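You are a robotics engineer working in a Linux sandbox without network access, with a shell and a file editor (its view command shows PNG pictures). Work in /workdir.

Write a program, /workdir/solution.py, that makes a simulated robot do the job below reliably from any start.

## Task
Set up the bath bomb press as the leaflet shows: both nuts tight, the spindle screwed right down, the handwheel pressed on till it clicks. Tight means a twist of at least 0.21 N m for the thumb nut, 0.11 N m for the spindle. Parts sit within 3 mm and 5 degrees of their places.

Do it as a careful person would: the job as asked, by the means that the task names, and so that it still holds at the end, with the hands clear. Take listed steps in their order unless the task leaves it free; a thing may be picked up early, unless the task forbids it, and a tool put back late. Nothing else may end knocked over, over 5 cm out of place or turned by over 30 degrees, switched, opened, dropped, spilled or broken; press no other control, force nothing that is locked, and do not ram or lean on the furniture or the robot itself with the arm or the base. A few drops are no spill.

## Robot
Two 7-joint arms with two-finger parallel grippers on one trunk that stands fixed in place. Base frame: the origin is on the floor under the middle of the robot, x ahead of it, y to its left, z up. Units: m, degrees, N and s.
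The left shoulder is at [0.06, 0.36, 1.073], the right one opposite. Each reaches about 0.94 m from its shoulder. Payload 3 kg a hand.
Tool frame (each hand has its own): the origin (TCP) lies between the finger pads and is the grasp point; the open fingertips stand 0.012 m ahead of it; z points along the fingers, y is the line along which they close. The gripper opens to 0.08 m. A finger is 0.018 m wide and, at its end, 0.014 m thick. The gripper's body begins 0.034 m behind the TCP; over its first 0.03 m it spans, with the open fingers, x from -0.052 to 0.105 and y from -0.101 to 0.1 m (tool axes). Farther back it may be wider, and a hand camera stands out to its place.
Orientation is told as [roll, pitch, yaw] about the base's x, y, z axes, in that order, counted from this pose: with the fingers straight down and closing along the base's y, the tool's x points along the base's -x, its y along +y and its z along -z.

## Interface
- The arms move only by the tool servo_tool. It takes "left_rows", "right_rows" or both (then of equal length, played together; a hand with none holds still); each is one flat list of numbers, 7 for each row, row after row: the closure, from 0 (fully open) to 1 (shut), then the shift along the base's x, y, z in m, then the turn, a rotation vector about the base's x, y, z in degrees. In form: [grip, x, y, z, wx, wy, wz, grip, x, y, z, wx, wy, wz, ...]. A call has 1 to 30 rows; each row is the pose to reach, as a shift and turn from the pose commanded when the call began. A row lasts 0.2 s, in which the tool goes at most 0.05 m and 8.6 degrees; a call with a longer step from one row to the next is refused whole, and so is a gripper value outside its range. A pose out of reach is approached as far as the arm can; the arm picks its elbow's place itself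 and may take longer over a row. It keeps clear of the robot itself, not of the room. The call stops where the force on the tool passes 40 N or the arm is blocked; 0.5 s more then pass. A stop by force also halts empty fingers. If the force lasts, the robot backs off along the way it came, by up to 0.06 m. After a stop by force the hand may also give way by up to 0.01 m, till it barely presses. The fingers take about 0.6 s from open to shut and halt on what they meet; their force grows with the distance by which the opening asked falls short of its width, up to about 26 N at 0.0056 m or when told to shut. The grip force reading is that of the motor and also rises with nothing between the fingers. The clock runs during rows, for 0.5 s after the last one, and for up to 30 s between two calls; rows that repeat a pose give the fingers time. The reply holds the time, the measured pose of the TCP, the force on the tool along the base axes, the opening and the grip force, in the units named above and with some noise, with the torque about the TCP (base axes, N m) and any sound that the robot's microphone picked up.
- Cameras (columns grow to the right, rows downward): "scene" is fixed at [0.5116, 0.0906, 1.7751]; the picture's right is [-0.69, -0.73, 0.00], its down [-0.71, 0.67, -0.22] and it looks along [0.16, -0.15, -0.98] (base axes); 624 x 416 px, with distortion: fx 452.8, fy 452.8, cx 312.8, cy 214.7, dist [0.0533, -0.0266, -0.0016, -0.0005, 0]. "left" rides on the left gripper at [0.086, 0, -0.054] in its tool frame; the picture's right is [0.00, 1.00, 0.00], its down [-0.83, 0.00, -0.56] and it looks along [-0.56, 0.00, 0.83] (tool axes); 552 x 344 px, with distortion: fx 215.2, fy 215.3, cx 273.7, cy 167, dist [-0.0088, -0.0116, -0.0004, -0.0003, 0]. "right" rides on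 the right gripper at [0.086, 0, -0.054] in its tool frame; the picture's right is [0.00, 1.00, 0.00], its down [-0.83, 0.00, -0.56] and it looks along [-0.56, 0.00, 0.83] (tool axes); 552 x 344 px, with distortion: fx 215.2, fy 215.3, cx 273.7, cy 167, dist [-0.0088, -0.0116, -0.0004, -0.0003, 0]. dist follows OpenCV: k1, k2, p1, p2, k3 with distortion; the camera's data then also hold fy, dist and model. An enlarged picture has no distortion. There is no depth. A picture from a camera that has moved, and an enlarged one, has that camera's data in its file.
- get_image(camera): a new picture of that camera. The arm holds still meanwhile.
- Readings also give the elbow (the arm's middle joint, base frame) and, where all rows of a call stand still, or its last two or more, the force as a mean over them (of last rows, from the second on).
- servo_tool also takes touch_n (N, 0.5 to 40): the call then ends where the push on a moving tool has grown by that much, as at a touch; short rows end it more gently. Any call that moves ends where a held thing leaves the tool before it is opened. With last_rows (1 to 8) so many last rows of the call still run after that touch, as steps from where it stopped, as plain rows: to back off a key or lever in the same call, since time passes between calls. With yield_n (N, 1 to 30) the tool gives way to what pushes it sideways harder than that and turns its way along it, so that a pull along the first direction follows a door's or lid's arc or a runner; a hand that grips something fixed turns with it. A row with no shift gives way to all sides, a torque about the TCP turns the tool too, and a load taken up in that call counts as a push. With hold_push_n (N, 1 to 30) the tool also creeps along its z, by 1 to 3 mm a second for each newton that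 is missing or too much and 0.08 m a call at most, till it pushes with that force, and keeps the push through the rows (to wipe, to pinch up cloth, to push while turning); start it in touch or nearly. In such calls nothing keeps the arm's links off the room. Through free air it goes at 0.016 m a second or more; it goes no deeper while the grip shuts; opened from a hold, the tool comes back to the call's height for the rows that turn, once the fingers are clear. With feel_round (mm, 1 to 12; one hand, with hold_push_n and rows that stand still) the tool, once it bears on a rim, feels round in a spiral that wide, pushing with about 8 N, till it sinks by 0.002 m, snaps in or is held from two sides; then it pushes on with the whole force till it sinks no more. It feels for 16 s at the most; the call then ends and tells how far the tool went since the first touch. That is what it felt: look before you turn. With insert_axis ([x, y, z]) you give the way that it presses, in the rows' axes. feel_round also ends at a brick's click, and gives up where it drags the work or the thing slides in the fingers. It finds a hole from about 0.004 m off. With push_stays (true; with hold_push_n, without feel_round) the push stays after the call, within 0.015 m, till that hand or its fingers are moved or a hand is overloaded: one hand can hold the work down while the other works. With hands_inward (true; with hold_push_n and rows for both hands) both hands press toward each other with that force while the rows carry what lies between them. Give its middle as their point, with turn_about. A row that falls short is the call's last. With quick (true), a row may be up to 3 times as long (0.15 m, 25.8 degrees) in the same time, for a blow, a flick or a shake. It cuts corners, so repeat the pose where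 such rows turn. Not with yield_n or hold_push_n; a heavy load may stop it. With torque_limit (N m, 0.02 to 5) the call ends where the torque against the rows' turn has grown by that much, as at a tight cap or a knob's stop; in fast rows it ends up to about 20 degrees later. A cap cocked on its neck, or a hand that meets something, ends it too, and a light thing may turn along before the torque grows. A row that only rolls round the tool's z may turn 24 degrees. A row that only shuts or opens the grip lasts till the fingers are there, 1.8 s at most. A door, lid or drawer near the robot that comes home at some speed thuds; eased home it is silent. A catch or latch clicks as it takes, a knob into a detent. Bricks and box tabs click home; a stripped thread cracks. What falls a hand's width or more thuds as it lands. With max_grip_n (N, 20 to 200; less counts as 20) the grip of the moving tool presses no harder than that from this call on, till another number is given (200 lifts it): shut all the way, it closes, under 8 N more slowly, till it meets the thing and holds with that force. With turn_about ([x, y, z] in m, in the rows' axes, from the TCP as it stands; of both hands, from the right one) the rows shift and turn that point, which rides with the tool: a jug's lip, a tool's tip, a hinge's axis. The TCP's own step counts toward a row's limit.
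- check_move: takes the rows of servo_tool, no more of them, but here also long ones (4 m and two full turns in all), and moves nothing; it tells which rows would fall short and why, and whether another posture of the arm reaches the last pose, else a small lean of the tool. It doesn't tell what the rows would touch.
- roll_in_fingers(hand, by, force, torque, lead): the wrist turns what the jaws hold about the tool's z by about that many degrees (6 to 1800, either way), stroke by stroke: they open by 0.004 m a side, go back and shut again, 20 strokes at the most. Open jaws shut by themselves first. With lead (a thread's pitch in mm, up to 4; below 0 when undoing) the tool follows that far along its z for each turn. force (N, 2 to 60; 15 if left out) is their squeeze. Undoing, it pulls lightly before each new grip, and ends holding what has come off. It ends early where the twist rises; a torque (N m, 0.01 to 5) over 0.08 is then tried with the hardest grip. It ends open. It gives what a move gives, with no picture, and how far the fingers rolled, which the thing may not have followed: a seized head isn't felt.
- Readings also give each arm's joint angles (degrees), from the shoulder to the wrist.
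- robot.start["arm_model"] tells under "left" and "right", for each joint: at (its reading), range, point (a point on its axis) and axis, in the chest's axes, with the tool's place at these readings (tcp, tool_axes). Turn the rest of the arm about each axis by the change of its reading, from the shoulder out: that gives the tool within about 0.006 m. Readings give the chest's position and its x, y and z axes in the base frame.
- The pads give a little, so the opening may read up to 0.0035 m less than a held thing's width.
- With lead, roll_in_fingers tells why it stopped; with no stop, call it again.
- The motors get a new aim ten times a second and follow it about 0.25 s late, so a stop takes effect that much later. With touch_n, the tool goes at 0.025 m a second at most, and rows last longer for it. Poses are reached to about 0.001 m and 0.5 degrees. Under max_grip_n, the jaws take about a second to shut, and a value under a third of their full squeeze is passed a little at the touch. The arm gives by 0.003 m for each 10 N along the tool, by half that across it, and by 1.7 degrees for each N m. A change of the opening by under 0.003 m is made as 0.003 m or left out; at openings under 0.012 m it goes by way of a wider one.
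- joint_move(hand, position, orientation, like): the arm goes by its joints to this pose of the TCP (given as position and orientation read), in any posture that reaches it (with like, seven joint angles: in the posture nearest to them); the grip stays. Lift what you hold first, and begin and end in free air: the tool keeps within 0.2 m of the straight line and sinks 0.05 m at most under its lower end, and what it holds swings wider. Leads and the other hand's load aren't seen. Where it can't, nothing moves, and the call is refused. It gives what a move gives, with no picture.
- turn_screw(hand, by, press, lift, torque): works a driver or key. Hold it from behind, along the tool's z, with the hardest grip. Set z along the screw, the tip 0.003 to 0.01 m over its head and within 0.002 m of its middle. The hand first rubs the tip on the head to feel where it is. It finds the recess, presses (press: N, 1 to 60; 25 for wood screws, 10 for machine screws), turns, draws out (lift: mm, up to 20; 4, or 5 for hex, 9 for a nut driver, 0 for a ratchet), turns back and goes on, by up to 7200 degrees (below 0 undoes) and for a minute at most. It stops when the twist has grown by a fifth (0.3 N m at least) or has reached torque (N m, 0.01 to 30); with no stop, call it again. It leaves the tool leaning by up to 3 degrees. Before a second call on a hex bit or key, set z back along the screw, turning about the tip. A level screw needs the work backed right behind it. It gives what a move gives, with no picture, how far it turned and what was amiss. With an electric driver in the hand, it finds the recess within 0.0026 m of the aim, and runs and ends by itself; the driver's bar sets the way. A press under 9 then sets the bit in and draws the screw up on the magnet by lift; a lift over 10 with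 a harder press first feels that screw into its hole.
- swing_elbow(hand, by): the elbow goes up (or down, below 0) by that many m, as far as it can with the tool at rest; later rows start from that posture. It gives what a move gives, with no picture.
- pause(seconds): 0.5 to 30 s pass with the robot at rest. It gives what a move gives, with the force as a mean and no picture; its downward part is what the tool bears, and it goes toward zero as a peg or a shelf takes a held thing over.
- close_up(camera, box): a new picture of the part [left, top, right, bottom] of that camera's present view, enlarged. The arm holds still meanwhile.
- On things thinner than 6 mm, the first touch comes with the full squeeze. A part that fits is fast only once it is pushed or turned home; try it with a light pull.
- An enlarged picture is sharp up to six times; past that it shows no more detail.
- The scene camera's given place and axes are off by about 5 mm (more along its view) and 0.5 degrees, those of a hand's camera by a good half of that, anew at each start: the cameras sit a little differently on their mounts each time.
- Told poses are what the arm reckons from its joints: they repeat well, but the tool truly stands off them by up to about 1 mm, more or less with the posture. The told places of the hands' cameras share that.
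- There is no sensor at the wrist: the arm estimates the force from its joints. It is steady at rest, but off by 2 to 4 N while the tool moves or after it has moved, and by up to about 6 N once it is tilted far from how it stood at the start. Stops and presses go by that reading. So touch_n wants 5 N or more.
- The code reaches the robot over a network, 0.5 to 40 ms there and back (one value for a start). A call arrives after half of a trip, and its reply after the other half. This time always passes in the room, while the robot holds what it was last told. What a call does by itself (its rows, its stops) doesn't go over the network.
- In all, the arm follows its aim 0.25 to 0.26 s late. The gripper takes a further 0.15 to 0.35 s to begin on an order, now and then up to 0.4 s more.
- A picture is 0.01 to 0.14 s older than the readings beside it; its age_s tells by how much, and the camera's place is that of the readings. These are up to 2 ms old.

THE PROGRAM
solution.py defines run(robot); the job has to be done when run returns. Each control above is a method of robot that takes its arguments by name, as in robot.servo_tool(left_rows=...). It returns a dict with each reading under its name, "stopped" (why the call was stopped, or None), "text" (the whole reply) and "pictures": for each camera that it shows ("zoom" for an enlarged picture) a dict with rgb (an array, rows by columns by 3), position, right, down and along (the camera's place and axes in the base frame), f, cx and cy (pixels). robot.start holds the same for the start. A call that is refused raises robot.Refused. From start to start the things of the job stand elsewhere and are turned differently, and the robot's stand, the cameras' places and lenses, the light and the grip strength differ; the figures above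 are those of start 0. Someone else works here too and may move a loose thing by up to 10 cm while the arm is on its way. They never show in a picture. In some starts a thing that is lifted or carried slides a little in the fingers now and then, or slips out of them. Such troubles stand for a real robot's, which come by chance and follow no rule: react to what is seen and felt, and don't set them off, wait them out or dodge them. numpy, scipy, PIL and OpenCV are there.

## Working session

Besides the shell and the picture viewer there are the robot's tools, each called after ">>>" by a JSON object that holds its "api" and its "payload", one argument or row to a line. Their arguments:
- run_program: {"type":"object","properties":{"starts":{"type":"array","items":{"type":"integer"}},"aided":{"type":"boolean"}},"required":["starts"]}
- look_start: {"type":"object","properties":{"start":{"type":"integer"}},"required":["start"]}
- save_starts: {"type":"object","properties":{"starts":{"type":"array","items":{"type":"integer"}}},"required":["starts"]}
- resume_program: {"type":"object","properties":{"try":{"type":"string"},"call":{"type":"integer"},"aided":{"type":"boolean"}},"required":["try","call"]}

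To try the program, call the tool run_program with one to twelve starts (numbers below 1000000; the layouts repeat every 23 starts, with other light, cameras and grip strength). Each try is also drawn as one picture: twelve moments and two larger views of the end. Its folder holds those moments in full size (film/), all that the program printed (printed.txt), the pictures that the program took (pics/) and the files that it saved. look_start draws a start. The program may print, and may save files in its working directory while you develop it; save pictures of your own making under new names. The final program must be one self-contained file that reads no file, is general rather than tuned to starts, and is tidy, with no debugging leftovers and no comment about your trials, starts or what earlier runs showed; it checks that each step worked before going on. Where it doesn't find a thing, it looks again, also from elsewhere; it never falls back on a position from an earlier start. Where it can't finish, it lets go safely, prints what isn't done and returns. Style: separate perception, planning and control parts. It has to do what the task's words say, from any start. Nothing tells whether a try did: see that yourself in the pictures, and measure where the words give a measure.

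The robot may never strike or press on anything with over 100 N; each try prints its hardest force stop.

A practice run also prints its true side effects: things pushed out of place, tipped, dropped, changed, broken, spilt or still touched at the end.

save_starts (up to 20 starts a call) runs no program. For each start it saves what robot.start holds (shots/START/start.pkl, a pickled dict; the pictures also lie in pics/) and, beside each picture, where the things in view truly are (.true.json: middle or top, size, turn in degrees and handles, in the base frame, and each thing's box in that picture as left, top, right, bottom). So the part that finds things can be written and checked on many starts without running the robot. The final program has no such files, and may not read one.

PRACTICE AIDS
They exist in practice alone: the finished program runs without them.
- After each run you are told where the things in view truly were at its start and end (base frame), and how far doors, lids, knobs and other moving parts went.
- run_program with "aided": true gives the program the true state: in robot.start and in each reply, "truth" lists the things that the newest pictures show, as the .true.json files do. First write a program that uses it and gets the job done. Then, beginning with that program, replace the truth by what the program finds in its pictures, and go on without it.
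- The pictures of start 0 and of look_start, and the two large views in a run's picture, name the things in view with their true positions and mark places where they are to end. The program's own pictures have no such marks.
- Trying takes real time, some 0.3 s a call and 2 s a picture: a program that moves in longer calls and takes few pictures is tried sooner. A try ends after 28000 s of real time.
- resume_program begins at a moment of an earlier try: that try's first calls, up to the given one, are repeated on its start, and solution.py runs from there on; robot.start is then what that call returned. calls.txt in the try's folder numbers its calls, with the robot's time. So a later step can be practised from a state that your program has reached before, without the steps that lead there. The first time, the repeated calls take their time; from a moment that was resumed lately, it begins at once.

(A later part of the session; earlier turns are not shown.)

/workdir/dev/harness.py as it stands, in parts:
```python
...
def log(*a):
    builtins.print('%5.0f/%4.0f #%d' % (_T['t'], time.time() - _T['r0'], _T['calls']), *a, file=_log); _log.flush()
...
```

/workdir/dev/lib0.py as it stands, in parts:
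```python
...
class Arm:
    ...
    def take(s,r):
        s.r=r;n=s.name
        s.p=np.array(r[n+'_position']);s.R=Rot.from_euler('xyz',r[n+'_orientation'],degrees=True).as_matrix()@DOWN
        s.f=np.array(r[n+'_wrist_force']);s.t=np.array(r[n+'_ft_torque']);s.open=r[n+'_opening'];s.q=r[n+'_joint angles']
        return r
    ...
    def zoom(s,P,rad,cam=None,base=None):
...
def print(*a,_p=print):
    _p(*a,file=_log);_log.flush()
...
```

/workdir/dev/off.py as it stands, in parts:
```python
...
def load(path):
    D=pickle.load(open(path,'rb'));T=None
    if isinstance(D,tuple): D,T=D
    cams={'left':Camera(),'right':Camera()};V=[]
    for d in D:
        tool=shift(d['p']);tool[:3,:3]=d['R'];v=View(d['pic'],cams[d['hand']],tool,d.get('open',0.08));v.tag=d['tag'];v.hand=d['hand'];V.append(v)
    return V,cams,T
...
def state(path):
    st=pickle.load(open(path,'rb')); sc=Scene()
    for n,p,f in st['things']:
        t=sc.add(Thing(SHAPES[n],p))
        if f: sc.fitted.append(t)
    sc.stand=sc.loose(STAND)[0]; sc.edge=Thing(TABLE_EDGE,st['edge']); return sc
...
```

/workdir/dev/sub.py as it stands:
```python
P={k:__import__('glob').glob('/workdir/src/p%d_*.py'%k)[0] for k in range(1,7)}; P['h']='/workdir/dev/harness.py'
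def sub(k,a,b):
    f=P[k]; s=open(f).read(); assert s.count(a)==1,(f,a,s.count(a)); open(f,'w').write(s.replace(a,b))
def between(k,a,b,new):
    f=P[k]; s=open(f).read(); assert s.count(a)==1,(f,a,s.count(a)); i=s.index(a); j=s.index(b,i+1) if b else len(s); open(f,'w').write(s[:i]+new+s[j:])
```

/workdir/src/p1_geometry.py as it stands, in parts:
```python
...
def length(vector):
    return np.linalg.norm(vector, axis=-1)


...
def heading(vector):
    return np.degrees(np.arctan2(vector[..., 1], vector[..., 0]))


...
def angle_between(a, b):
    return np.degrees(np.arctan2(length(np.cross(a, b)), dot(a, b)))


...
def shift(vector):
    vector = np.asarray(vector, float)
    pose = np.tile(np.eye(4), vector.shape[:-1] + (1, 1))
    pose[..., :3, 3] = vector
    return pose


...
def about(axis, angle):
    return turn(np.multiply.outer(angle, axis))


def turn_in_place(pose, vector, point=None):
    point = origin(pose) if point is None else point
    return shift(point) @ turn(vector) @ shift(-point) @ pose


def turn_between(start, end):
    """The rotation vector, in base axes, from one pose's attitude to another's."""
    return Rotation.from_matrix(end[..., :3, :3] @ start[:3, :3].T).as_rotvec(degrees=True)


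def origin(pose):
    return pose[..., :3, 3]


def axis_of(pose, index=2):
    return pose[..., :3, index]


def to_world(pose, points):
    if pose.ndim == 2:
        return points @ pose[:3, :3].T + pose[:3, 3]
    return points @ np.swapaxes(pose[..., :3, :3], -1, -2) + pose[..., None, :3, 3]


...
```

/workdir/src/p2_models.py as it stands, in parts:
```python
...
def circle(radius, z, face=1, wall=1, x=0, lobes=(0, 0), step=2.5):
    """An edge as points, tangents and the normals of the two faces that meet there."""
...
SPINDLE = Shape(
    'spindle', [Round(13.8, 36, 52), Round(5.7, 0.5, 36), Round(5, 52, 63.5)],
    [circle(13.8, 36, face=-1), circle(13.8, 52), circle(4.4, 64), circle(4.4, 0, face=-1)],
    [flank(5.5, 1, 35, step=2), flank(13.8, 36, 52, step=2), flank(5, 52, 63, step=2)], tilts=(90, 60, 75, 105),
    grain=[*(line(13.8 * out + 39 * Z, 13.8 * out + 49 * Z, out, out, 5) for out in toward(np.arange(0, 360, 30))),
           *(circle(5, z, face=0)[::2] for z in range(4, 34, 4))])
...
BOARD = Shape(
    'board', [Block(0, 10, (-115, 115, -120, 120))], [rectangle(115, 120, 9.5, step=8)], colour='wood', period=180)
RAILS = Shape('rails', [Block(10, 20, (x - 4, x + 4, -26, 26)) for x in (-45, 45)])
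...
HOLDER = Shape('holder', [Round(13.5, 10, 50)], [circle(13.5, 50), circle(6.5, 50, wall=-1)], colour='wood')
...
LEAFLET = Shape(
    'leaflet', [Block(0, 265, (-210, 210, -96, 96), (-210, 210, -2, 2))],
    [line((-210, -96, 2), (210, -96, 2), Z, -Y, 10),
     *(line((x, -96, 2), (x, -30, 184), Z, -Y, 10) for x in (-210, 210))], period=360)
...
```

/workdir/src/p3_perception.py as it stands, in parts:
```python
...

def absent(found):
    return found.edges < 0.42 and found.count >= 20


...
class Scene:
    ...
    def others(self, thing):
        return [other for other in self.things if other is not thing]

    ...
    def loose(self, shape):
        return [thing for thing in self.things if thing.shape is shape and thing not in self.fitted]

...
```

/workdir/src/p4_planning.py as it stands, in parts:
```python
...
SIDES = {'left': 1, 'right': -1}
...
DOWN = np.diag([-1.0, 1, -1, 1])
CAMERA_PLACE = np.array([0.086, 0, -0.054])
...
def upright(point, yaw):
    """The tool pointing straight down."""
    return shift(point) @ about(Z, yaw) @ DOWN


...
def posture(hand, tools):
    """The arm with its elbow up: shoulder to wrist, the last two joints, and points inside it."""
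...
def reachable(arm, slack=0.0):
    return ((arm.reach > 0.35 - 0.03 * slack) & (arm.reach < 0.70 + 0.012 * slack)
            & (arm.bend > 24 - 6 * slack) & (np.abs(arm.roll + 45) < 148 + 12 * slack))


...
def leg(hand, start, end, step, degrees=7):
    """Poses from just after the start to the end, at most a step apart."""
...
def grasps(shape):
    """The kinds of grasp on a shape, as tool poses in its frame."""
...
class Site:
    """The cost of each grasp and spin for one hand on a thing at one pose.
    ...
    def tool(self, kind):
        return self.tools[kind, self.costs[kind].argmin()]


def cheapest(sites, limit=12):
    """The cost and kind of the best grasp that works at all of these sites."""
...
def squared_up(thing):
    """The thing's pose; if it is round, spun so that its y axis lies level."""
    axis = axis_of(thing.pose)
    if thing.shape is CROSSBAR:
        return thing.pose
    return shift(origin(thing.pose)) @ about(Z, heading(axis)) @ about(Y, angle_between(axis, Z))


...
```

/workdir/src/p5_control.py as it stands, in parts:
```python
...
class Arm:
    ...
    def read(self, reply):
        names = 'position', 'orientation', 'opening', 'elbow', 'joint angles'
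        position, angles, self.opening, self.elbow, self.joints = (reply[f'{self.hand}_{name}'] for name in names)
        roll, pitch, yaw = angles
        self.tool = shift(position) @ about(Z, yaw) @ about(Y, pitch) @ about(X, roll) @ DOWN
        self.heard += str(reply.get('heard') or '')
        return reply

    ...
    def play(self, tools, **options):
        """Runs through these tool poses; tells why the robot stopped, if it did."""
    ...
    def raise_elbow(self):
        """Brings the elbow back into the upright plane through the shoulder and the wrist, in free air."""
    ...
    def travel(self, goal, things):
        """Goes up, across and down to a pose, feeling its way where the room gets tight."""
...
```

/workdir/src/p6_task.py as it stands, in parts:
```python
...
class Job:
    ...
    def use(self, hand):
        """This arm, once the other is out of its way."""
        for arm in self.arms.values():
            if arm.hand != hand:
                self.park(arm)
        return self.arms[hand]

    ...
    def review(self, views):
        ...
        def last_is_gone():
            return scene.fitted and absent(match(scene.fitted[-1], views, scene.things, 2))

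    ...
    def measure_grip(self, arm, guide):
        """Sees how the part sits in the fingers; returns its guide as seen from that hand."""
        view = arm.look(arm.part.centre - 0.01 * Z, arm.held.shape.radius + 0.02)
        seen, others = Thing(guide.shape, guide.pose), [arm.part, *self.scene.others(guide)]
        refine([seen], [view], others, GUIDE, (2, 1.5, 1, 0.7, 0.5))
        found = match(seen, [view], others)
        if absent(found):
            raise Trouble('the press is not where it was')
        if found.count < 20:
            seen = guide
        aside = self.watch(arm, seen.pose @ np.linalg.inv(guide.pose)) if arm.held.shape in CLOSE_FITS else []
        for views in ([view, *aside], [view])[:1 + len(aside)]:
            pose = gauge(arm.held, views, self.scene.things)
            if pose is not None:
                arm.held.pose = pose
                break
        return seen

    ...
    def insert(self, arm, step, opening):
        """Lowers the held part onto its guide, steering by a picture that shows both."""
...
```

View /tmp/m.png

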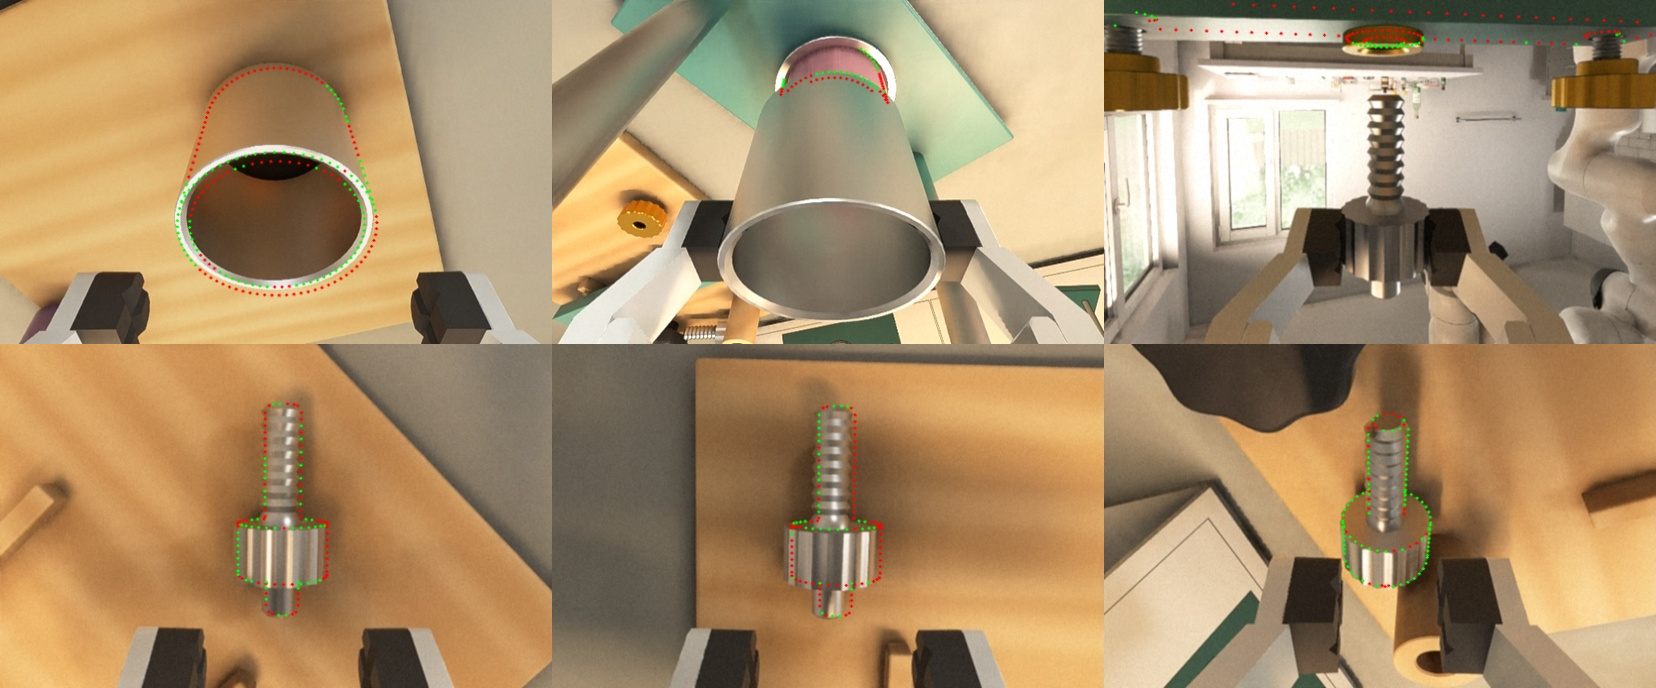

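```bash
cd /workdir && for f in runs/0{2[4-9],3}*/log.txt; do grep -v "in grown" $f | grep -B1 "has been moved\|press is not\|is not where" | grep -v "^--\|PRINT" | sed "s|^|$(echo $f | cut -d/ -f2) |" | cut -c1-190; done; grep -h "refine in survey" runs/03[5-9]*/log.txt | cut -c1-260; grep -v "in grown" runs/039_start15/log.txt | sed -n '1,/DONE 4/p' | cut -c1-170 | grep -v "servo_tool\|creep"
```

```text
024_start0   356/ 297 #222    refine in insert stand [ 0.6997 -0.073   0.8223] t0 ERR [ 0.7 -1.   0.3] t0 by [-0.2  0.4  0. ] e0.70 c0.00 n30 o47 
025_start1   182/ 183 #107    refine in pick cup [0.5961 0.2924 0.7564] t0 ERR [ 7.1 40.4  0.4] t0 by [-0.  0. -0.] e0.11 c0.15 n171 o22 
025_start1   471/ 473 #285    refine in pick thumb nut [ 0.6108 -0.201   0.748 ] t3 ERR [-0.2  0.   1. ] t0 by [-0.2  0.1 -0.3] e0.84 c0.22 n80 o55 
025_start1   500/ 494 #305    refine in pick thumb nut [ 0.6106 -0.2011  0.7483] t2 ERR [-0.4 -0.1  1.3] t0 by [ 0. -0.  0.] e0.84 c0.21 n80 o58 
025_start5   152/ 145 #87    refit False stand [0.6718 0.0153 0.8219] t0 ERR [ 5.8 -1.7 -0.1] t0 e0.41 c0.71 n223 o19
027_start11   161/ 131 #94    refine in pick cup [0.7413 0.2193 0.7654] t1 ERR [-71.7 -43.7  -0.6] t0 by [-0.  -0.   0.1] e0.05 c0.00 n172 o20 
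029_start9   786/ 749 #451    refine in pick handwheel [ 0.836  -0.3384  0.7635] t2 ERR [ 22.  -51.4   0.5] t0 by [0. 0. 0.] e0.02 c0.00 n63 o71 
030_start0   489/ 517 #273    refine in pick thumb nut [ 0.7046 -0.3232  0.7575] t1 ERR [-62.4 -17.2   0.5] t0 by [0. 0. 0.] e0.03 c0.00 n80 o45 
031_start1   454/ 488 #268    refine in measure_grip stand [0.7117 0.105  0.8228] t0 ERR [  3.7   5.  -17.2] t6 by [-0. -0.  0.] e0.12 c0.50 n45 o266 
036_start3   165/ 152 #87    refine in pick cup [0.6677 0.0807 0.7559] t0 ERR [ 23.7 -18.3  -0.1] t0 by [ 0. -0. -0.] e0.13 c0.30 n172 o146 
036_start3  1674/1983 #594    refit False holder [ 0.8105 -0.3534  0.77  ] t0 e0.45 c0.86 n51 o524
036_start3  1702/2005 #609    refit False holder [ 0.8105 -0.3534  0.77  ] t0 e0.47 c0.85 n51 o546
036_start3  1729/2025 #623    refit False holder [ 0.8105 -0.3534  0.77  ] t0 e0.44 c0.87 n51 o568
036_start3  1756/2046 #637    refit False holder [ 0.8105 -0.3534  0.77  ] t0 e0.45 c0.87 n51 o590
036_start3  1784/2067 #651    refit False holder [ 0.8105 -0.3534  0.77  ] t0 e0.47 c0.90 n51 o612
036_start3  1812/2088 #665    refit False holder [ 0.8105 -0.3534  0.77  ] t0 e0.46 c0.89 n51 o634
039_start14   219/ 153 #115    refine in pick cup [0.6169 0.2698 0.7608] t13 ERR [30.9 -6.2  4.8] t0 by [0. 0. 0.] e0.10 c0.31 n126 o157 
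039_start15   236/ 178 #132    refine in measure_grip cup [ 0.6759 -0.0264  0.7703] t1 ERR [-1.1 -0.4  0.3] t0 by [0.8 0.6 0. ] e0.40 c0.32 n59 o156 
039_start15   588/ 447 #337    refine in measure_grip crossbar [ 0.6776 -0.0242  0.8822] t2 ERR [ 0.6  1.8 -0.8] t0 by [0.4 1.  0.1] e0.34 c1.00 n128 o297 
039_start15   634/ 479 #361    refine in pick spindle [ 0.6866 -0.3437  0.7623] t89 ERR [-0.4  0.3 -1.7] t90 by [ 0.1 -0.1 -0.1] e0.39 c1.00 n118 o326 
   98/  89 #65    refine in survey stand [0.7407 0.1528 0.8225] t0 ERR [0.7 0.8 0.5] t0 by [ 5.6 -1.   0. ] e0.76 c0.88 n466 o23 [array([ 2.13, -0.49,  1.64, -0.16,  0.46, -0.04]), array([ 2.1 ,  3.84,  5.29, -0.14, -0.07, -0.24])]
   96/  86 #62    refine in survey stand [ 0.7836 -0.0213  0.8223] t0 ERR [-0.4 -0.3  0.3] t0 by [ 0.2 -0.6 -0. ] e0.61 c0.76 n465 o25 [array([ 1.18, -0.93,  1.34, -0.27, -0.04,  0.22]), array([-1.05,  1.18, -1.16,  0.04, -0.01, -0.37])]
   97/  85 #59    refine in survey stand [ 0.7552 -0.0081  0.8221] t0 ERR [ 0.2 -0.1  0.1] t0 by [4.6 2.7 0.1] e0.72 c0.82 n465 o25 [array([ 0.17,  2.79, -1.14, -0.33,  0.23, -0.01]), array([ 0.51, -0.12, -0.99, -0.23,  0.11,  0.24])]
   94/  86 #58    refine in survey stand [ 0.7188 -0.0007  0.8225] t0 ERR [-0.2  0.3  0.5] t0 by [1.7 0.4 0.1] e0.75 c0.83 n376 o25 [array([ 0.15,  0.7 ,  0.95, -0.08,  0.21,  0.06]), array([ 0.83, -2.23,  1.56, -0.12, -0.21,  0.05])]
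   86/  69 #59    refine in survey stand [0.7406 0.1529 0.8224] t0 ERR [0.6 0.9 0.4] t0 by [ 5.8 -0.9 -0. ] e0.75 c0.81 n467 o25 [array([ 1.68, -0.45,  1.86, -0.14,  0.57, -0.15]), array([ 1.67,  3.48,  5.05, -0.21,  0.06, -0.31])]
   91/  70 #55    refine in survey stand [ 0.7889 -0.1036  0.8219] t0 ERR [-0.1  0.4 -0.1] t0 by [-1.1  2.7 -0. ] e0.62 c0.80 n423 o25 [array([ 2.55, -0.44,  0.13, -0.05, -0.32, -0.02]), array([ 3.23,  0.56, -2.41, -0.04, -0.07,  0.03])]
   92/  74 #58    refine in survey stand [ 0.7466 -0.0083  0.8221] t0 ERR [ 0.6 -0.3  0.1] t0 by [-0.1  2.8  0.1] e0.70 c0.76 n465 o25 [array([ 1.2 , -0.98, -2.06, -0.29,  0.17,  0.14]), array([ 2.93,  0.42, -3.09, -0.06,  0.01,  0.  ])]
   85/  67 #55    refine in survey stand [ 0.7944 -0.0829  0.8224] t0 ERR [0.4 0.1 0.4] t0 by [ 0.9 -4.8  0.1] e0.74 c0.80 n431 o25 [array([ 2.03, -1.08, -2.45, -0.01, -0.16,  0.14]), array([-3.14,  0.67,  0.74, -0.11, -0.23, -0.25])]
   91/  60 #66    refine in survey stand [0.7448 0.0358 0.8224] t0 ERR [-0.2 -0.2  0.4] t0 by [-0.1  2.7  0. ] e0.73 c0.81 n447 o25 [array([-1.43,  0.47, -3.37,  0.02,  0.59, -0.01]), array([-0.24, -1.32, -1.52,  0.09,  0.12,  0.15])]
   92/  60 #65    refine in survey stand [ 0.7091 -0.0134  0.8221] t0 ERR [ 0.1 -0.4  0.1] t0 by [-2.2  1.3  0. ] e0.75 c0.76 n474 o25 [array([-0.89, -1.7 , -0.33,  0.11,  0.24, -0.56]), array([-0.14, -1.14, -5.79, -0.03,  0.26, -0.46])]
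   95/  61 #64    refine in survey stand [0.6989 0.0016 0.8222] t0 ERR [-0.1 -0.4  0.2] t0 by [-2.   2.4 -0.1] e0.75 c0.90 n364 o25 [array([ 0.81, -1.58, -2.84, -0.04,  0.27,  0.06]), array([-0.53, -0.85, -0.94,  0.04,  0.49, -0.14])]
   92/  59 #66    refine in survey stand [0.7186 0.0422 0.8222] t0 ERR [ 0.6 -0.8  0.2] t0 by [ 1.9 -1.1 -0. ] e0.72 c0.78 n466 o25 [array([-0.82, -0.92,  0.72,  0.  ,  0.18, -0.09]), array([-2.62,  2.85, -2.15,  0.49,  0.19, -0.1 ])]
   26/  18 #28    find  stand [0.7166 0.0432 0.8222] t0 ERR [-1.4  0.2  0.2] t0 e0.67 c0.65 n2796 o6
   26/  21 #28    find  board [ 0.7579 -0.2749  0.745 ] t0 ERR [ -0.1   0.1 -20. ] t0 e0.68 c0.66 n697 o12
   26/  23 #28    find  board [0.7418 0.3162 0.7449] t0 ERR [-16.2 591.2 -20.1] t0 e0.54 c0.57 n688 o18
   26/  25 #28    find  leaflet [ 1.0241 -0.0814  0.8725] t0 e0.60 c1.00 n461 o24
   26/  25 #28    edge [0.5466 0.     0.74  ] 0.0
   26/  25 #28    wall [ 0.5466 -0.636   0.74  ]
   56/  40 #43   ELBOW [0.284, -0.396, 1.3079] [0.7046, -0.4743, 0.9145] [-5.5, 29.4, -9.8, 102.1, 31.8, 53.1, -109.0]
   92/  59 #66    refine in survey stand [0.7186 0.0422 0.8222] t0 ERR [ 0.6 -0.8  0.2] t0 by [ 1.9 -1.1 -0. ] e0.72 c0.78 n466 o25 [array([-0.82, -0.92,  0.72,  0.  ,  0
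   92/  59 #66    refit True board [ 0.7562 -0.2746  0.7449] t0 ERR [  15.2 -591.6   -0.1] t0 e0.72 c0.58 n354 o36
   92/  59 #66    refit True board [0.7415 0.3179 0.7448] t0 ERR [ 0.5  0.9 -0.2] t0 e0.64 c0.66 n354 o47
   92/  60 #66    refit True holder [ 0.8366 -0.2193  0.7698] t0 e0.66 c0.78 n153 o53
   92/  62 #66    find  cup [0.6115 0.2526 0.7617] t17 ERR [ 0.5 -0.4 -0.3] t17 e0.69 c0.70 n519 o59
   92/  65 #66    find  plunger [0.7984 0.216  0.7858] t0 ERR [ 1.4 -0.  -1.2] t0 e0.71 c0.89 n526 o65
   92/  67 #66    find  crossbar [ 0.7563 -0.2748  0.7673] t1 ERR [-1.7  0.2 -0.7] t0 e0.79 c0.60 n617 o71
   92/  68 #66    find  thumb nut [ 0.6496 -0.2864  0.7578] t1 ERR [-2.4 -0.4  0.8] t0 e0.75 c0.78 n254 o77
   92/  69 #66    find  thumb nut [ 0.6931 -0.1947  0.7576] t0 ERR [-2.9  0.3  0.6] t0 e0.72 c0.64 n256 o81
   92/  81 #66    find  handwheel [ 0.8361 -0.3294  0.7618] t3 ERR [-1.9  0.6 -1.2] t0 e0.72 c0.96 n203 o88
   92/  86 #66    find  sleeve [0.6963 0.3738 0.778 ] t0 ERR [ 0.3 -0.2 -1. ] t0 e0.70 c1.00 n606 o94
   92/  89 #66    find  spindle [ 0.8533 -0.2693  0.7617] t92 ERR [-1.7  0.7 -2.3] t90 e0.61 c1.00 n316 o105
   92/  89 #66 DONE s
   92/  89 #66   stand_slide [-0.045 -0.075  0.   ]
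  118/ 100 #71    refit True stand [0.7187 0.0429 0.8222] t0 ERR [ 0.7 -0.1  0.2] t0 e0.80 c0.81 n217 o111
  142/ 115 #85    refit True stand [ 0.6779 -0.0248  0.822 ] t0 ERR [0.9 1.2 0. ] t0 e0.74 c0.66 n848 o127
  142/ 115 #85   find_stand fitted 0
  142/ 115 #85   stand_slide [-0.01  0.    0.  ]
  142/ 115 #85 DONE 0
  151/ 120 #90    find  cup [0.6111 0.2528 0.7621] t16 ERR [ 0.1 -0.2  0.1] t17 e0.82 c0.66 n348 o134
  151/ 121 #90   plan cup right cost 1.2 lean 24 w51/61 final True
  169/ 129 #97    refine in pick cup [0.6111 0.2528 0.7621] t16 ERR [ 0.1 -0.2  0.1] t17 by [ 0. -0.  0.] e0.53 c0.80 n173 o135 
  174/ 132 #99     take p [0.608  0.2523 0.7705] lean 23.4 open 0.0504 bottom 7.2
  188/ 146 #106    refine in measure_grip stand [ 0.6774 -0.0265  0.8221] t0 ERR [ 0.4 -0.5  0.1] t0 by [-0.4 -1.7  0.1] e0.81 c0.63 n144 o136 
  188/ 146 #106    gauge cup [ 0.6777 -0.0257  0.7902] t2 ERR [ 0.7 -0.7  0.2] t0 e0.81 c0.86 n173 slid [ 0.1 -0.5  0.1] [ 0.4  1.5 -0. ] o141
  203/ 156 #117    refit True cup [ 0.6751 -0.0271  0.7703] t1 ERR [-1.9 -1.1  0.3] t0 e0.73 c0.64 n296 o147
  203/ 156 #117   sits True [3.7137 0.7821 0.6129]
  203/ 156 #117 DONE 1
  217/ 164 #123    find  sleeve [0.6983 0.375  0.7798] t1 ERR [2.3 1.  0.8] t0 e0.66 c1.00 n397 o154
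  217/ 164 #123   plan sleeve left cost 0.0 lean 1 w59/69 final True
  223/ 167 #126    refine in pick sleeve [0.6982 0.375  0.7797] t0 ERR [2.2 1.  0.7] t0 by [-0.  -0.1 -0.1] e0.49 c1.00 n197 o155 
  228/ 170 #128     take p [0.6983 0.3748 0.7998] lean 0.2 open 0.0589 bottom 11.2
  236/ 178 #132    refine in measure_grip cup [ 0.6759 -0.0264  0.7703] t1 ERR [-1.1 -0.4  0.3] t0 by [0.8 0.6 0. ] e0.40 c0.32 n59 o156 
  236/ 178 #132 PRINT Trouble: the press is not where it was.
  260/ 197 #145    refit True stand [ 0.6786 -0.0251  0.822 ] t0 ERR [ 1.6  0.9 -0. ] t0 e0.69 c0.64 n814 o172
  260/ 197 #145   find_stand fitted 1
  271/ 203 #151    find  sleeve [0.7049 0.2451 0.7785] t0 ERR [ 0.9  0.1 -0.5] t0 e0.77 c1.00 n398 o179
  271/ 203 #151   plan sleeve left cost 0.0 lean 0 w59/69 final True
  274/ 205 #154    refine in pick sleeve [0.7049 0.245  0.7786] t0 ERR [ 0.9  0.  -0.4] t0 by [ 0.  -0.1  0.2] e0.74 c1.00 n197 o180 
  278/ 208 #156     take p [0.7045 0.2448 0.7992] lean 0.4 open 0.0587 bottom 10.1
  287/ 216 #161    refine in measure_grip cup [ 0.6763 -0.0268  0.7703] t1 ERR [-0.7 -0.8  0.3] t0 by [0.5 0.5 0. ] e0.66 c0.51 n54 o181 
  287/ 216 #161    gauge sleeve [ 0.6753 -0.0271  0.829 ] t0 ERR [ 0.3 -0.1 -1. ] t0 e0.84 c1.00 n197 slid [ 0.2 -0.   0.4] [0.1 0.1 0. ] o186
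  302/ 228 #172    refit True sleeve [ 0.6767 -0.0262  0.7878] t0 ERR [ 0.7  0.8 -1.2] t0 e0.85 c1.00 n400 o192
  302/ 228 #172   sits True [ 2.1117 -0.6973  0.171 ]
  302/ 228 #172 DONE 2
  310/ 233 #178    find  plunger [0.7978 0.2163 0.7864] t0 ERR [ 0.8  0.3 -0.6] t0 e0.67 c0.92 n341 o199
  310/ 233 #178   plan plunger left cost 0.0 lean 0 w22/32 final True
  316/ 236 #182    refine in pick plunger [0.7974 0.2162 0.7865] t0 ERR [ 0.4  0.2 -0.5] t0 by [-0.5 -0.2  0.2] e0.75 c0.89 n169 o200 
  321/ 239 #184     take p [0.7982 0.2161 0.8109] lean 0.6 open 0.0220 bottom 10.3
  327/ 245 #188    refine in measure_grip sleeve [ 0.6769 -0.0271  0.7878] t0 ERR [ 0.9 -0.1 -1.2] t0 by [ 0.2 -0.9  0. ] e0.74 c1.00 n133 o201 
  327/ 245 #188    gauge plunger [ 0.6779 -0.0273  0.8687] t0 ERR [ 0.9 -0.3 -0.3] t0 e0.83 c0.99 n160 slid [-1.2  0.5  0.4] [0.  0.3 0. ] o206
  346/ 259 #201    refit True plunger [ 0.6773 -0.0265  0.8228] t0 ERR [ 0.3 -0.5 -0.2] t0 e0.81 c0.99 n266 o212
  346/ 259 #201   sits True [2.0331 0.565  0.4618]
  346/ 259 #201 DONE 3
  363/ 268 #209    find  crossbar [ 0.7578 -0.2752  0.7674] t1 ERR [-0.2 -0.2 -0.6] t0 e0.84 c0.70 n413 o218
  363/ 269 #209   plan crossbar right cost 0.1 lean 1 w30/40 final True
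  367/ 271 #212    refine in pick crossbar [ 0.7579 -0.275   0.7673] t1 ERR [-0.1 -0.  -0.7] t0 by [ 0.1  0.2 -0. ] e0.60 c0.84 n170 o219 
  371/ 274 #214     take p [ 0.758  -0.2753  0.7697] lean 0.8 open 0.0299 bottom 19.1
  376/ 284 #217    refine in measure_grip stand [ 0.6772 -0.0259  0.822 ] t0 ERR [ 0.2  0.1 -0. ] t0 by [-1.4 -0.8 -0. ] e0.44 c0.56 n129 o220 
  376/ 284 #217    gauge crossbar [ 0.6864 -0.0644  0.9308] t1 ERR [ 0.4 -0.4  0.8] t1 e0.77 c0.69 n170 slid [ 0.7 -0.4 -1.8] [-0.1  0.7 -0. ] o225
  396/ 305 #229    refit True crossbar [ 0.6772 -0.0251  0.8822] t2 ERR [ 0.2 -0.1 -0.8] t0 e0.65 c0.79 n356 o231
  396/ 305 #229   sits True [ 1.6476 -1.0434  1.8457]
  396/ 305 #229 DONE 4
```

```bash
cd /workdir && cat > /tmp/e10.py <<'EOF'
import sys; sys.path.insert(0,'dev')
from sub import *
sub(3,"""def absent(found):
    return found.edges < 0.42 and found.count >= 20
""","""def doubtful(found):
    return found.edges < 0.42 and found.count >= 20


def absent(found):
    return found.edges < 0.25 and found.count >= 20
""")
sub(6,"scene.fitted and absent(","scene.fitted and doubtful(")
sub(6,"        if found.count < 20:\n","        if found.count < 20 or doubtful(found):\n")
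EOF
python /tmp/e10.py; grep -n "absent\|doubtful" src/*.py; ls runs/*/state_6.pkl; cat > /tmp/u.py <<'EOF'
exec(open('/workdir/dev/off.py').read())
sc=state('/workdir/runs/039_start12/state_6.pkl')
for t in sc.things: print(t.shape.name,t.centre,round(heading(axis_of(t.pose,0))))
part=sc.loose(SPINDLE)[0]; print(axis_of(part.pose))
kinds=grasps(SPINDLE)
for label,things in (('all',sc.others(part)),('no holder/board',[t for t in sc.others(part) if t.shape not in (HOLDER,RAILS,BOARD)]),('no press',[t for t in sc.others(part) if t not in sc.press]),('no leaflet',[t for t in sc.others(part) if t.shape is not LEAFLET]),('no holder,press',[t for t in sc.others(part) if t not in sc.press and t.shape not in (HOLDER,RAILS,BOARD)]),('no holder,leaf',[t for t in sc.others(part) if t.shape not in (HOLDER,RAILS,BOARD,LEAFLET)]),('none',[])):
    for hand in SIDES:
        s=Site(hand,SPINDLE,squared_up(part),things,kinds); n=np.isfinite(s.costs).sum()
        c,k=cheapest([s],30)
        print(label,hand,n,c,k is not None and (kinds.widths[k],round(angle_between(axis_of(s.tool(k)),-Z)),round(heading(axis_of(s.tool(k)))),posture(hand,s.tool(k))[:3]))
EOF
python /tmp/u.py
```

```text
src/p3_perception.py:401:def doubtful(found):
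src/p3_perception.py:405:def absent(found):
src/p6_task.py:185:            return scene.fitted and doubtful(match(scene.fitted[-1], views, scene.things, 2))
src/p6_task.py:272:        if absent(match(part, [view], self.scene.things)):
src/p6_task.py:304:        if absent(found):
src/p6_task.py:306:        if found.count < 20 or doubtful(found):
src/p6_task.py:415:            if absent(match(part, [view], self.scene.things)):
runs/024_start0/state_6.pkl
runs/025_start1/state_6.pkl
runs/025_start4/state_6.pkl
runs/025_start5/state_6.pkl
runs/027_start11/state_6.pkl
runs/027_start3/state_6.pkl
runs/027_start7/state_6.pkl
runs/027_start8/state_6.pkl
runs/028_start10/state_6.pkl
runs/028_start2/state_6.pkl
runs/028_start9/state_6.pkl
runs/029_start9/state_6.pkl
runs/030_start5/state_6.pkl
runs/030_start6/state_6.pkl
runs/030_start7/state_6.pkl
runs/031_start11/state_6.pkl
runs/031_start3/state_6.pkl
runs/031_start8/state_6.pkl
runs/035_start1/state_6.pkl
runs/035_start4/state_6.pkl
runs/035_start6/state_6.pkl
runs/035_start9/state_6.pkl
runs/036_start1/state_6.pkl
runs/036_start10/state_6.pkl
runs/036_start11/state_6.pkl
runs/036_start3/state_6.pkl
runs/039_start12/state_6.pkl
runs/039_start14/state_6.pkl
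runs/039_start15/state_6.pkl
stand [ 0.679  -0.0155  0.8226] -151
board [ 0.7607 -0.2279  0.745 ] -89
board [0.7623 0.3183 0.745 ] -100
leaflet [1.0571 0.0613 0.8725] -95
wall [ 0.4499 -0.638   1.14  ] 0
holder [ 0.8397 -0.1722  0.7701] -89
rails [ 0.7607 -0.2279  0.755 ] -89
handwheel [ 0.8381 -0.3413  0.7633] 11
spindle [ 0.9002 -0.1413  0.754 ] -135
cup [ 0.6779 -0.0156  0.7704] -158
sleeve [ 0.6776 -0.0157  0.7888] -166
plunger [ 0.6772 -0.0163  0.823 ] -159
crossbar [ 0.6788 -0.0157  0.8837] -151
thumb nut [0.7416 0.0203 0.9022] -121
thumb nut [ 0.6155 -0.0497  0.9019] 74
[ 0.5852 -0.8109  0.0089]
all left 0 inf False
all right 442 inf False
no holder/board left 0 inf False
no holder/board right 442 inf False
no press left 0 inf False
no press right 442 inf False
no leaflet left 0 inf False
no leaflet right 442 inf False
no holder,press left 0 inf False
no holder,press right 442 4.159523303698285 (np.float64(0.02), 40, -21, (np.float64(0.7058472708903997), np.float64(31.510893499576948), np.float64(-93.88420969517193)))
no holder,leaf left 0 inf False
no holder,leaf right 442 inf False
none left 0 inf False
none right 442 4.159523303698285 (np.float64(0.02), 40, -21, (np.float64(0.7058472708903997), np.float64(31.510893499576948), np.float64(-93.88420969517193)))
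```

```bash
cd /workdir && cat > /tmp/crop.py <<'EOF'
import sys,glob,json,numpy as np,cv2
from PIL import Image
run=sys.argv[1]; p=np.array([float(x) for x in sys.argv[2:5]]); ims=[]
for f in sorted(glob.glob('/workdir/runs/%s/pics/*zoom.json'%run)):
    j=json.load(open(f)); d=p-np.array(j['position']); z=d@j['along']
    if z<0.05: continue
    u=j['f']*(d@j['right'])/z+j['cx']; v=j['f']*(d@j['down'])/z+j['cy']
    im=np.array(Image.open(f[:-4]+'png').convert('RGB'))
    if not(5<u<im.shape[1]-5 and 5<v<im.shape[0]-5): continue
    r=j['f']*0.07/z; M=np.array([[80/r,0,80-u*80/r],[0,80/r,80-v*80/r]])
    c=cv2.warpAffine(im,M,(160,160)); cv2.circle(c,(80,80),2,(255,0,0),-1); cv2.putText(c,f.split('/')[-1][:3],(2,14),0,0.5,(255,0,0),1); ims.append(c)
print(len(ims))
while len(ims)%10: ims.append(ims[0]*0)
Image.fromarray(np.vstack([np.hstack(ims[k:k+10]) for k in range(0,len(ims),10)])).save('/tmp/m.png')
EOF
python /tmp/crop.py 038_start13 0.91 -0.252 0.753
```

```text
55
```

View /tmp/m.png

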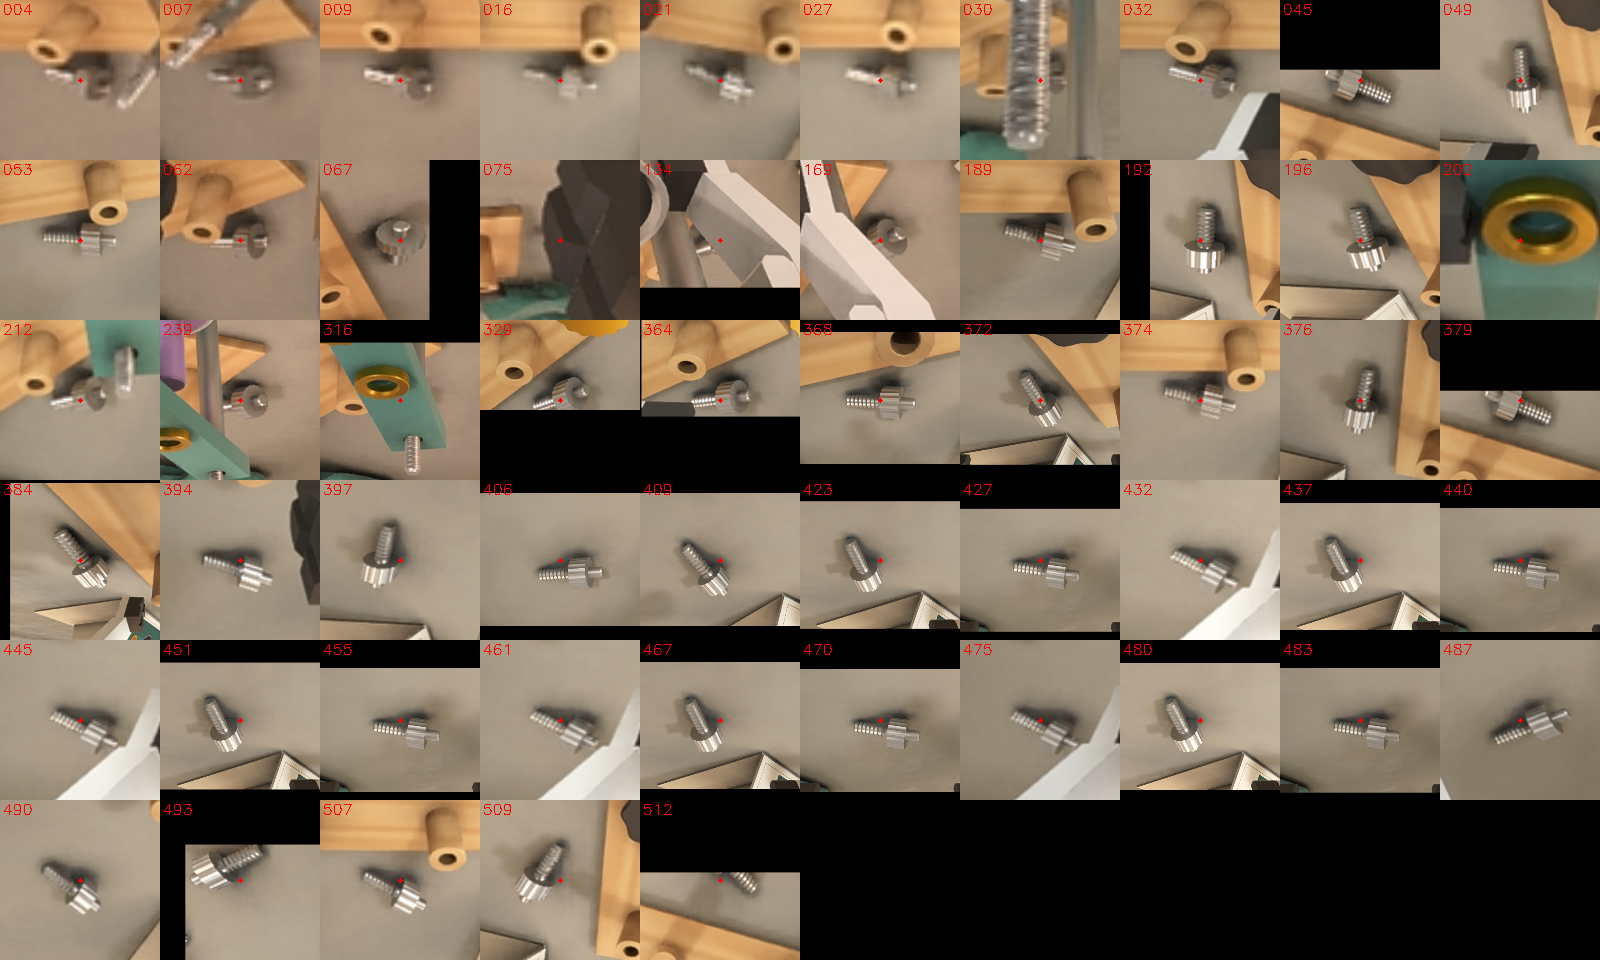

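```bash
cd /workdir && cat > dev/reach_test.py <<'EOF'
def _run():
    arm=j.use('right')
    for lean,yaw,roll in ((45,0,0),(35,-20,0),(45,20,0),(45,0,20)):
        def pose(x): return shift([x,-0.36,0.83])@about(Z,yaw)@about(Y,-lean)@DOWN@about(Z,180+roll)
        cands=[lambda x:pose(x), lambda x:pose(x)@about(Z,180)]
        for f in cands:
            xs=np.arange(0.8,0.95,0.0005); R=posture('right',np.array([f(x) for x in xs]))
            log('try',lean,yaw,roll,'roll',R.roll[0],'bend',R.bend[0],reachable(R)[0], 'cam z',to_world(f(0.8),CAMERA_PLACE))
            if not reachable(R,slack=1)[0]: continue
            try: arm.travel(shift(0.08*Z)@f(0.8),j.scene.things)
            except Trouble as e: log(e); continue
            g=lambda x:shift(0.08*Z)@f(x); R=posture('right',np.array([g(x) for x in xs]))
            for r in (0.70,0.709,0.712,0.715,0.717,0.719,0.722):
                t=g(xs[np.abs(R.reach-r).argmin()]); st=arm.play(leg('right',arm.tool,t,0.004),touch_n=9)
                log(r,origin(t),((origin(t)-origin(arm.tool))*1e3).round(1),turn_between(arm.tool,t).round(1),arm.joints,st)
            arm.play(leg('right',arm.tool,g(0.8),0.01))
j.run=_run
EOF
./build RESUME=/workdir/runs/039_start12/state_6.pkl EXTRA=dev/reach_test.py
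```

```text
(no output)
```

>>> {"api": "resume_program", "payload": {
  "try": "039_start12",
  "call": 292,
  "aided": true
}}

```text
start 12: the program ran to its end; ended at 499 s after 1 calls; force stops 0; side effects: none; picture: runs/040_start12/film.png
truly, at the start (base frame, m): press stand middle [0.745, 0.036, 0.822], turned -151.0 degrees; pink mold cup middle [0.666, 0.246, 0.766], turned -156.0 degrees; mold sleeve middle [0.786, 0.344, 0.779], turned -2.0 degrees; purple plunger middle [0.818, 0.242, 0.787], turned -78.0 degrees; crossbar middle [0.761, -0.229, 0.768], turned -89.0 degrees; thumb nut middle [0.697, -0.153, 0.757], turned -29.0 degrees; thumb nut middle [0.612, -0.257, 0.747], turned -113.0 degrees; spindle middle [0.9, -0.141, 0.754], turned 36.0 degrees; black handwheel middle [0.839, -0.341, 0.763], turned 79.0 degrees; parts board middle [0.761, -0.229, 0.765], turned -89.0 degrees; parts board middle [0.763, 0.318, 0.745], turned -100.0 degrees
truly, at the end (base frame, m): press stand middle [0.679, -0.015, 0.822], turned -151.0 degrees; pink mold cup middle [0.678, -0.015, 0.77], turned -136.0 degrees; mold sleeve middle [0.677, -0.016, 0.789], turned 11.0 degrees; purple plunger middle [0.678, -0.016, 0.823], turned -64.0 degrees; crossbar middle [0.679, -0.016, 0.883], turned -151.0 degrees; thumb nut middle [0.616, -0.05, 0.902], turned -60.0 degrees; thumb nut middle [0.742, 0.02, 0.902], turned -71.0 degrees; spindle middle [0.9, -0.141, 0.754], turned 35.0 degrees; black handwheel middle [0.839, -0.341, 0.763], turned 79.0 degrees; parts board middle [0.761, -0.229, 0.765], turned -89.0 degrees; parts board middle [0.763, 0.318, 0.745], turned -100.0 degrees
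```

```bash
cd /workdir && cut -c1-220 runs/040_start12/log.txt; python - <<'EOF'
import pickle
s=pickle.load(open('/workdir/shots/0/start.pkl','rb'))
for j in s['arm_model']['right']['joints'] if 'joints' in s['arm_model']['right'] else s['arm_model']['right'].items(): print(j)
EOF
```

```text
  499/ 361 #292 try 45 0 0 roll 0.0 bend 8.06818938142559 False cam z [ 0.8226 -0.36    0.929 ]
  499/ 361 #292 try 45 0 0 roll -180.0 bend 8.06818938142559 False cam z [ 0.701  -0.36    0.8074]
  499/ 361 #292 try 35 -20 0 roll -75.8368030470026 bend 14.03617219254246 False cam z [ 0.8371 -0.3735  0.9236]
  499/ 361 #292 try 35 -20 0 roll 104.1631969529974 bend 14.03617219254246 False cam z [ 0.7047 -0.3253  0.8249]
  499/ 361 #292 try 45 20 0 roll 39.878733505582886 bend 13.353071163948604 False cam z [ 0.8213 -0.3523  0.929 ]
  499/ 361 #292 try 45 20 0 roll -140.1212664944171 bend 13.353071163948604 False cam z [ 0.707  -0.3939  0.8074]
  499/ 361 #292 try 45 0 20 roll 20.0 bend 8.068189381425622 False cam z [ 0.819  -0.3894  0.9253]
  499/ 361 #292 try 45 0 20 roll -160.00000000000003 bend 8.068189381425622 False cam z [ 0.7047 -0.3306  0.811 ]
('at', [0.01, -29.72, 0.94, 152.95, 0.68, 56.79, 0.54])
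('range', [[-164.0, 164.0], [-99.0, 99.0], [-164.0, 164.0], [6.0, 174.0], [-164.0, 164.0], [-33.0, 179.0], [-209.0, 119.0]])
('point', [[0.06, -0.36, 0.0], [0.06, -0.36, 0.0], [-0.0967, -0.36, 0.2744], [-0.025, -0.3587, 0.3153], [0.3413, -0.3546, 0.1739], [0.3413, -0.3546, 0.1739], [0.4293, -0.3537, 0.0668]])
('axis', [[0.0, 0.0, 1.0], [-0.0001, 1.0, 0.0], [-0.4958, -0.0001, 0.8684], [-0.0143, 0.9999, -0.0081], [0.8364, 0.0075, -0.5481], [-0.0078, 1.0, 0.0018], [-0.0004, 0.0018, -1.0]])
('slides', [False, False, False, False, False, False, False])
('tcp', [0.4293, -0.3535, -0.0332])
('tool_axes', [[-1.0, 0.0016, 0.0004], [0.0016, 1.0, 0.0018], [-0.0004, 0.0018, -1.0]])
```

```bash
cd /workdir && cat > dev/reach_test.py <<'EOF'
def _run():
    arm=j.use('right')
    for lean,yaw,roll in ((45,0,0),(55,0,0),(45,-10,0),(45,20,0),(50,8,20),(40,-20,-20)):
        def g(x): return shift([x,-0.36,0.88])@about(Z,yaw)@about(Y,-lean)@DOWN@about(Z,180+roll)
        xs=np.arange(0.8,1.0,0.0005); R=posture('right',np.array([g(x) for x in xs]))
        log('try',lean,yaw,roll)
        arm.travel(upright(np.array([0.78,-0.36,0.92]),180),j.scene.things)
        for r in (0.69,0.709,0.712,0.715,0.717,0.719,0.722):
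            k=np.abs(R.reach-r).argmin(); t=g(xs[k]); st=arm.play(leg('right',arm.tool,t,0.004 if r>0.7 else 0.02),**(dict(touch_n=9) if r>0.7 else {}))
            log(r,'bend %.0f'%R.bend[k],origin(t),((origin(t)-origin(arm.tool))*1e3).round(1),turn_between(arm.tool,t).round(1),arm.joints,st)
        arm.play(leg('right',arm.tool,upright(np.array([0.78,-0.36,0.92]),180),0.02))
j.run=_run
EOF
./build RESUME=/workdir/runs/039_start12/state_6.pkl EXTRA=dev/reach_test.py
```

```text
(no output)
```

>>> {"api": "resume_program", "payload": {
  "try": "039_start12",
  "call": 292,
  "aided": true
}}

```text
start 12: the program ran to its end; ended at 544 s after 12 calls; force stops 0; side effects: none; picture: runs/041_start12/film.png
truly, at the start (base frame, m): press stand middle [0.745, 0.036, 0.822], turned -151.0 degrees; pink mold cup middle [0.666, 0.246, 0.766], turned -156.0 degrees; mold sleeve middle [0.786, 0.344, 0.779], turned -2.0 degrees; purple plunger middle [0.818, 0.242, 0.787], turned -78.0 degrees; crossbar middle [0.761, -0.229, 0.768], turned -89.0 degrees; thumb nut middle [0.697, -0.153, 0.757], turned -29.0 degrees; thumb nut middle [0.612, -0.257, 0.747], turned -113.0 degrees; spindle middle [0.9, -0.141, 0.754], turned 36.0 degrees; black handwheel middle [0.839, -0.341, 0.763], turned 79.0 degrees; parts board middle [0.761, -0.229, 0.765], turned -89.0 degrees; parts board middle [0.763, 0.318, 0.745], turned -100.0 degrees
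truly, at the end (base frame, m): press stand middle [0.679, -0.015, 0.822], turned -151.0 degrees; mold sleeve middle [0.677, -0.016, 0.789], turned 11.0 degrees; purple plunger middle [0.678, -0.016, 0.823], turned -64.0 degrees; crossbar middle [0.679, -0.016, 0.883], turned -151.0 degrees; thumb nut middle [0.616, -0.05, 0.902], turned -60.0 degrees; thumb nut middle [0.742, 0.02, 0.902], turned -71.0 degrees; spindle middle [0.9, -0.141, 0.754], turned 35.0 degrees; black handwheel middle [0.839, -0.341, 0.763], turned 79.0 degrees; teal washcloth middle [0.955, -0.43, 0.763], its own corners [[0.95, -0.439, 0.743], [1.063, -0.452, 0.745], [1.004, -0.483, 0.776], [0.826, -0.457, 0.743]], 26% lying open; parts board middle [0.761, -0.229, 0.765], turned -89.0 degrees
```

```bash
cd /workdir && cut -c1-220 runs/041_start12/log.txt
```

```text
  499/   1 #292 try 45 0 0
  544/  24 #303   REFUSED servo_tool row 6 steps farther than a row can; nothing moved
  544/  24 #303 Traceback (most recent call last):
  File "solution.py", line 2216, in run
    j.run()
    ~~~~~^^
  File "<string>", line 9, in _run
  File "solution.py", line 1447, in play
    stopped = self.read(self.robot.servo_tool(**{f'{self.hand}_rows': rows}, **options))['stopped']
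                        ~~~~~~~~~~~~~~~~~~~~~^^^^^^^^^^^^^^^^^^^^^^^^^^^^^^^^^^^^^^^^^^
  File "solution.py", line 2119, in call
    try: r = getattr(s.r, n)(**k)
             ~~~~~~~~~~~~~~~^^^^^
           ~~~~~~~~~~~~^^
Refused: row 6 steps farther than a row can; nothing moved
```

```bash
cd /workdir && cat > dev/reach_test.py <<'EOF'
def slerp(a,b,step):
    r=turn_between(a,b); n=int(max(1,np.ceil(length(origin(b)-origin(a))/step),np.ceil(length(r)/6)))
    return [shift((origin(b)-origin(a))*s)@turn_in_place(a,r*s) for s in np.arange(1,n+1)/n]
def _run():
    arm=j.use('right')
    for lean,yaw,roll in ((35,0,0),(45,0,0),(38,-10,0),(38,15,0),(38,8,20),(40,-20,-20)):
        def g(x): return shift([x,-0.36,0.85])@about(Z,yaw)@about(Y,-lean)@DOWN@about(Z,180+roll)
        xs=np.arange(0.88,1.0,0.0005); R=posture('right',np.array([g(x) for x in xs]))
        log('try',lean,yaw,roll)
        arm.travel(upright(np.array([0.78,-0.36,0.92]),180),j.scene.things); arm.raise_elbow()
        for r in (0.69,0.709,0.712,0.715,0.717,0.719,0.722):
            k=np.abs(R.reach-r).argmin(); t=g(xs[k]); st=arm.play(slerp(arm.tool,t,0.004 if r>0.7 else 0.02),**(dict(touch_n=9) if r>0.7 else {}))
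            log(r,'bend %.0f roll %.0f'%(R.bend[k],R.roll[k]),origin(t),((origin(t)-origin(arm.tool))*1e3).round(1),turn_between(arm.tool,t).round(1),arm.joints,st)
        arm.play(slerp(arm.tool,upright(np.array([0.78,-0.36,0.92]),180),0.02))
j.run=_run
EOF
./build RESUME=/workdir/runs/039_start12/state_6.pkl EXTRA=dev/reach_test.py
```

```text
(no output)
```

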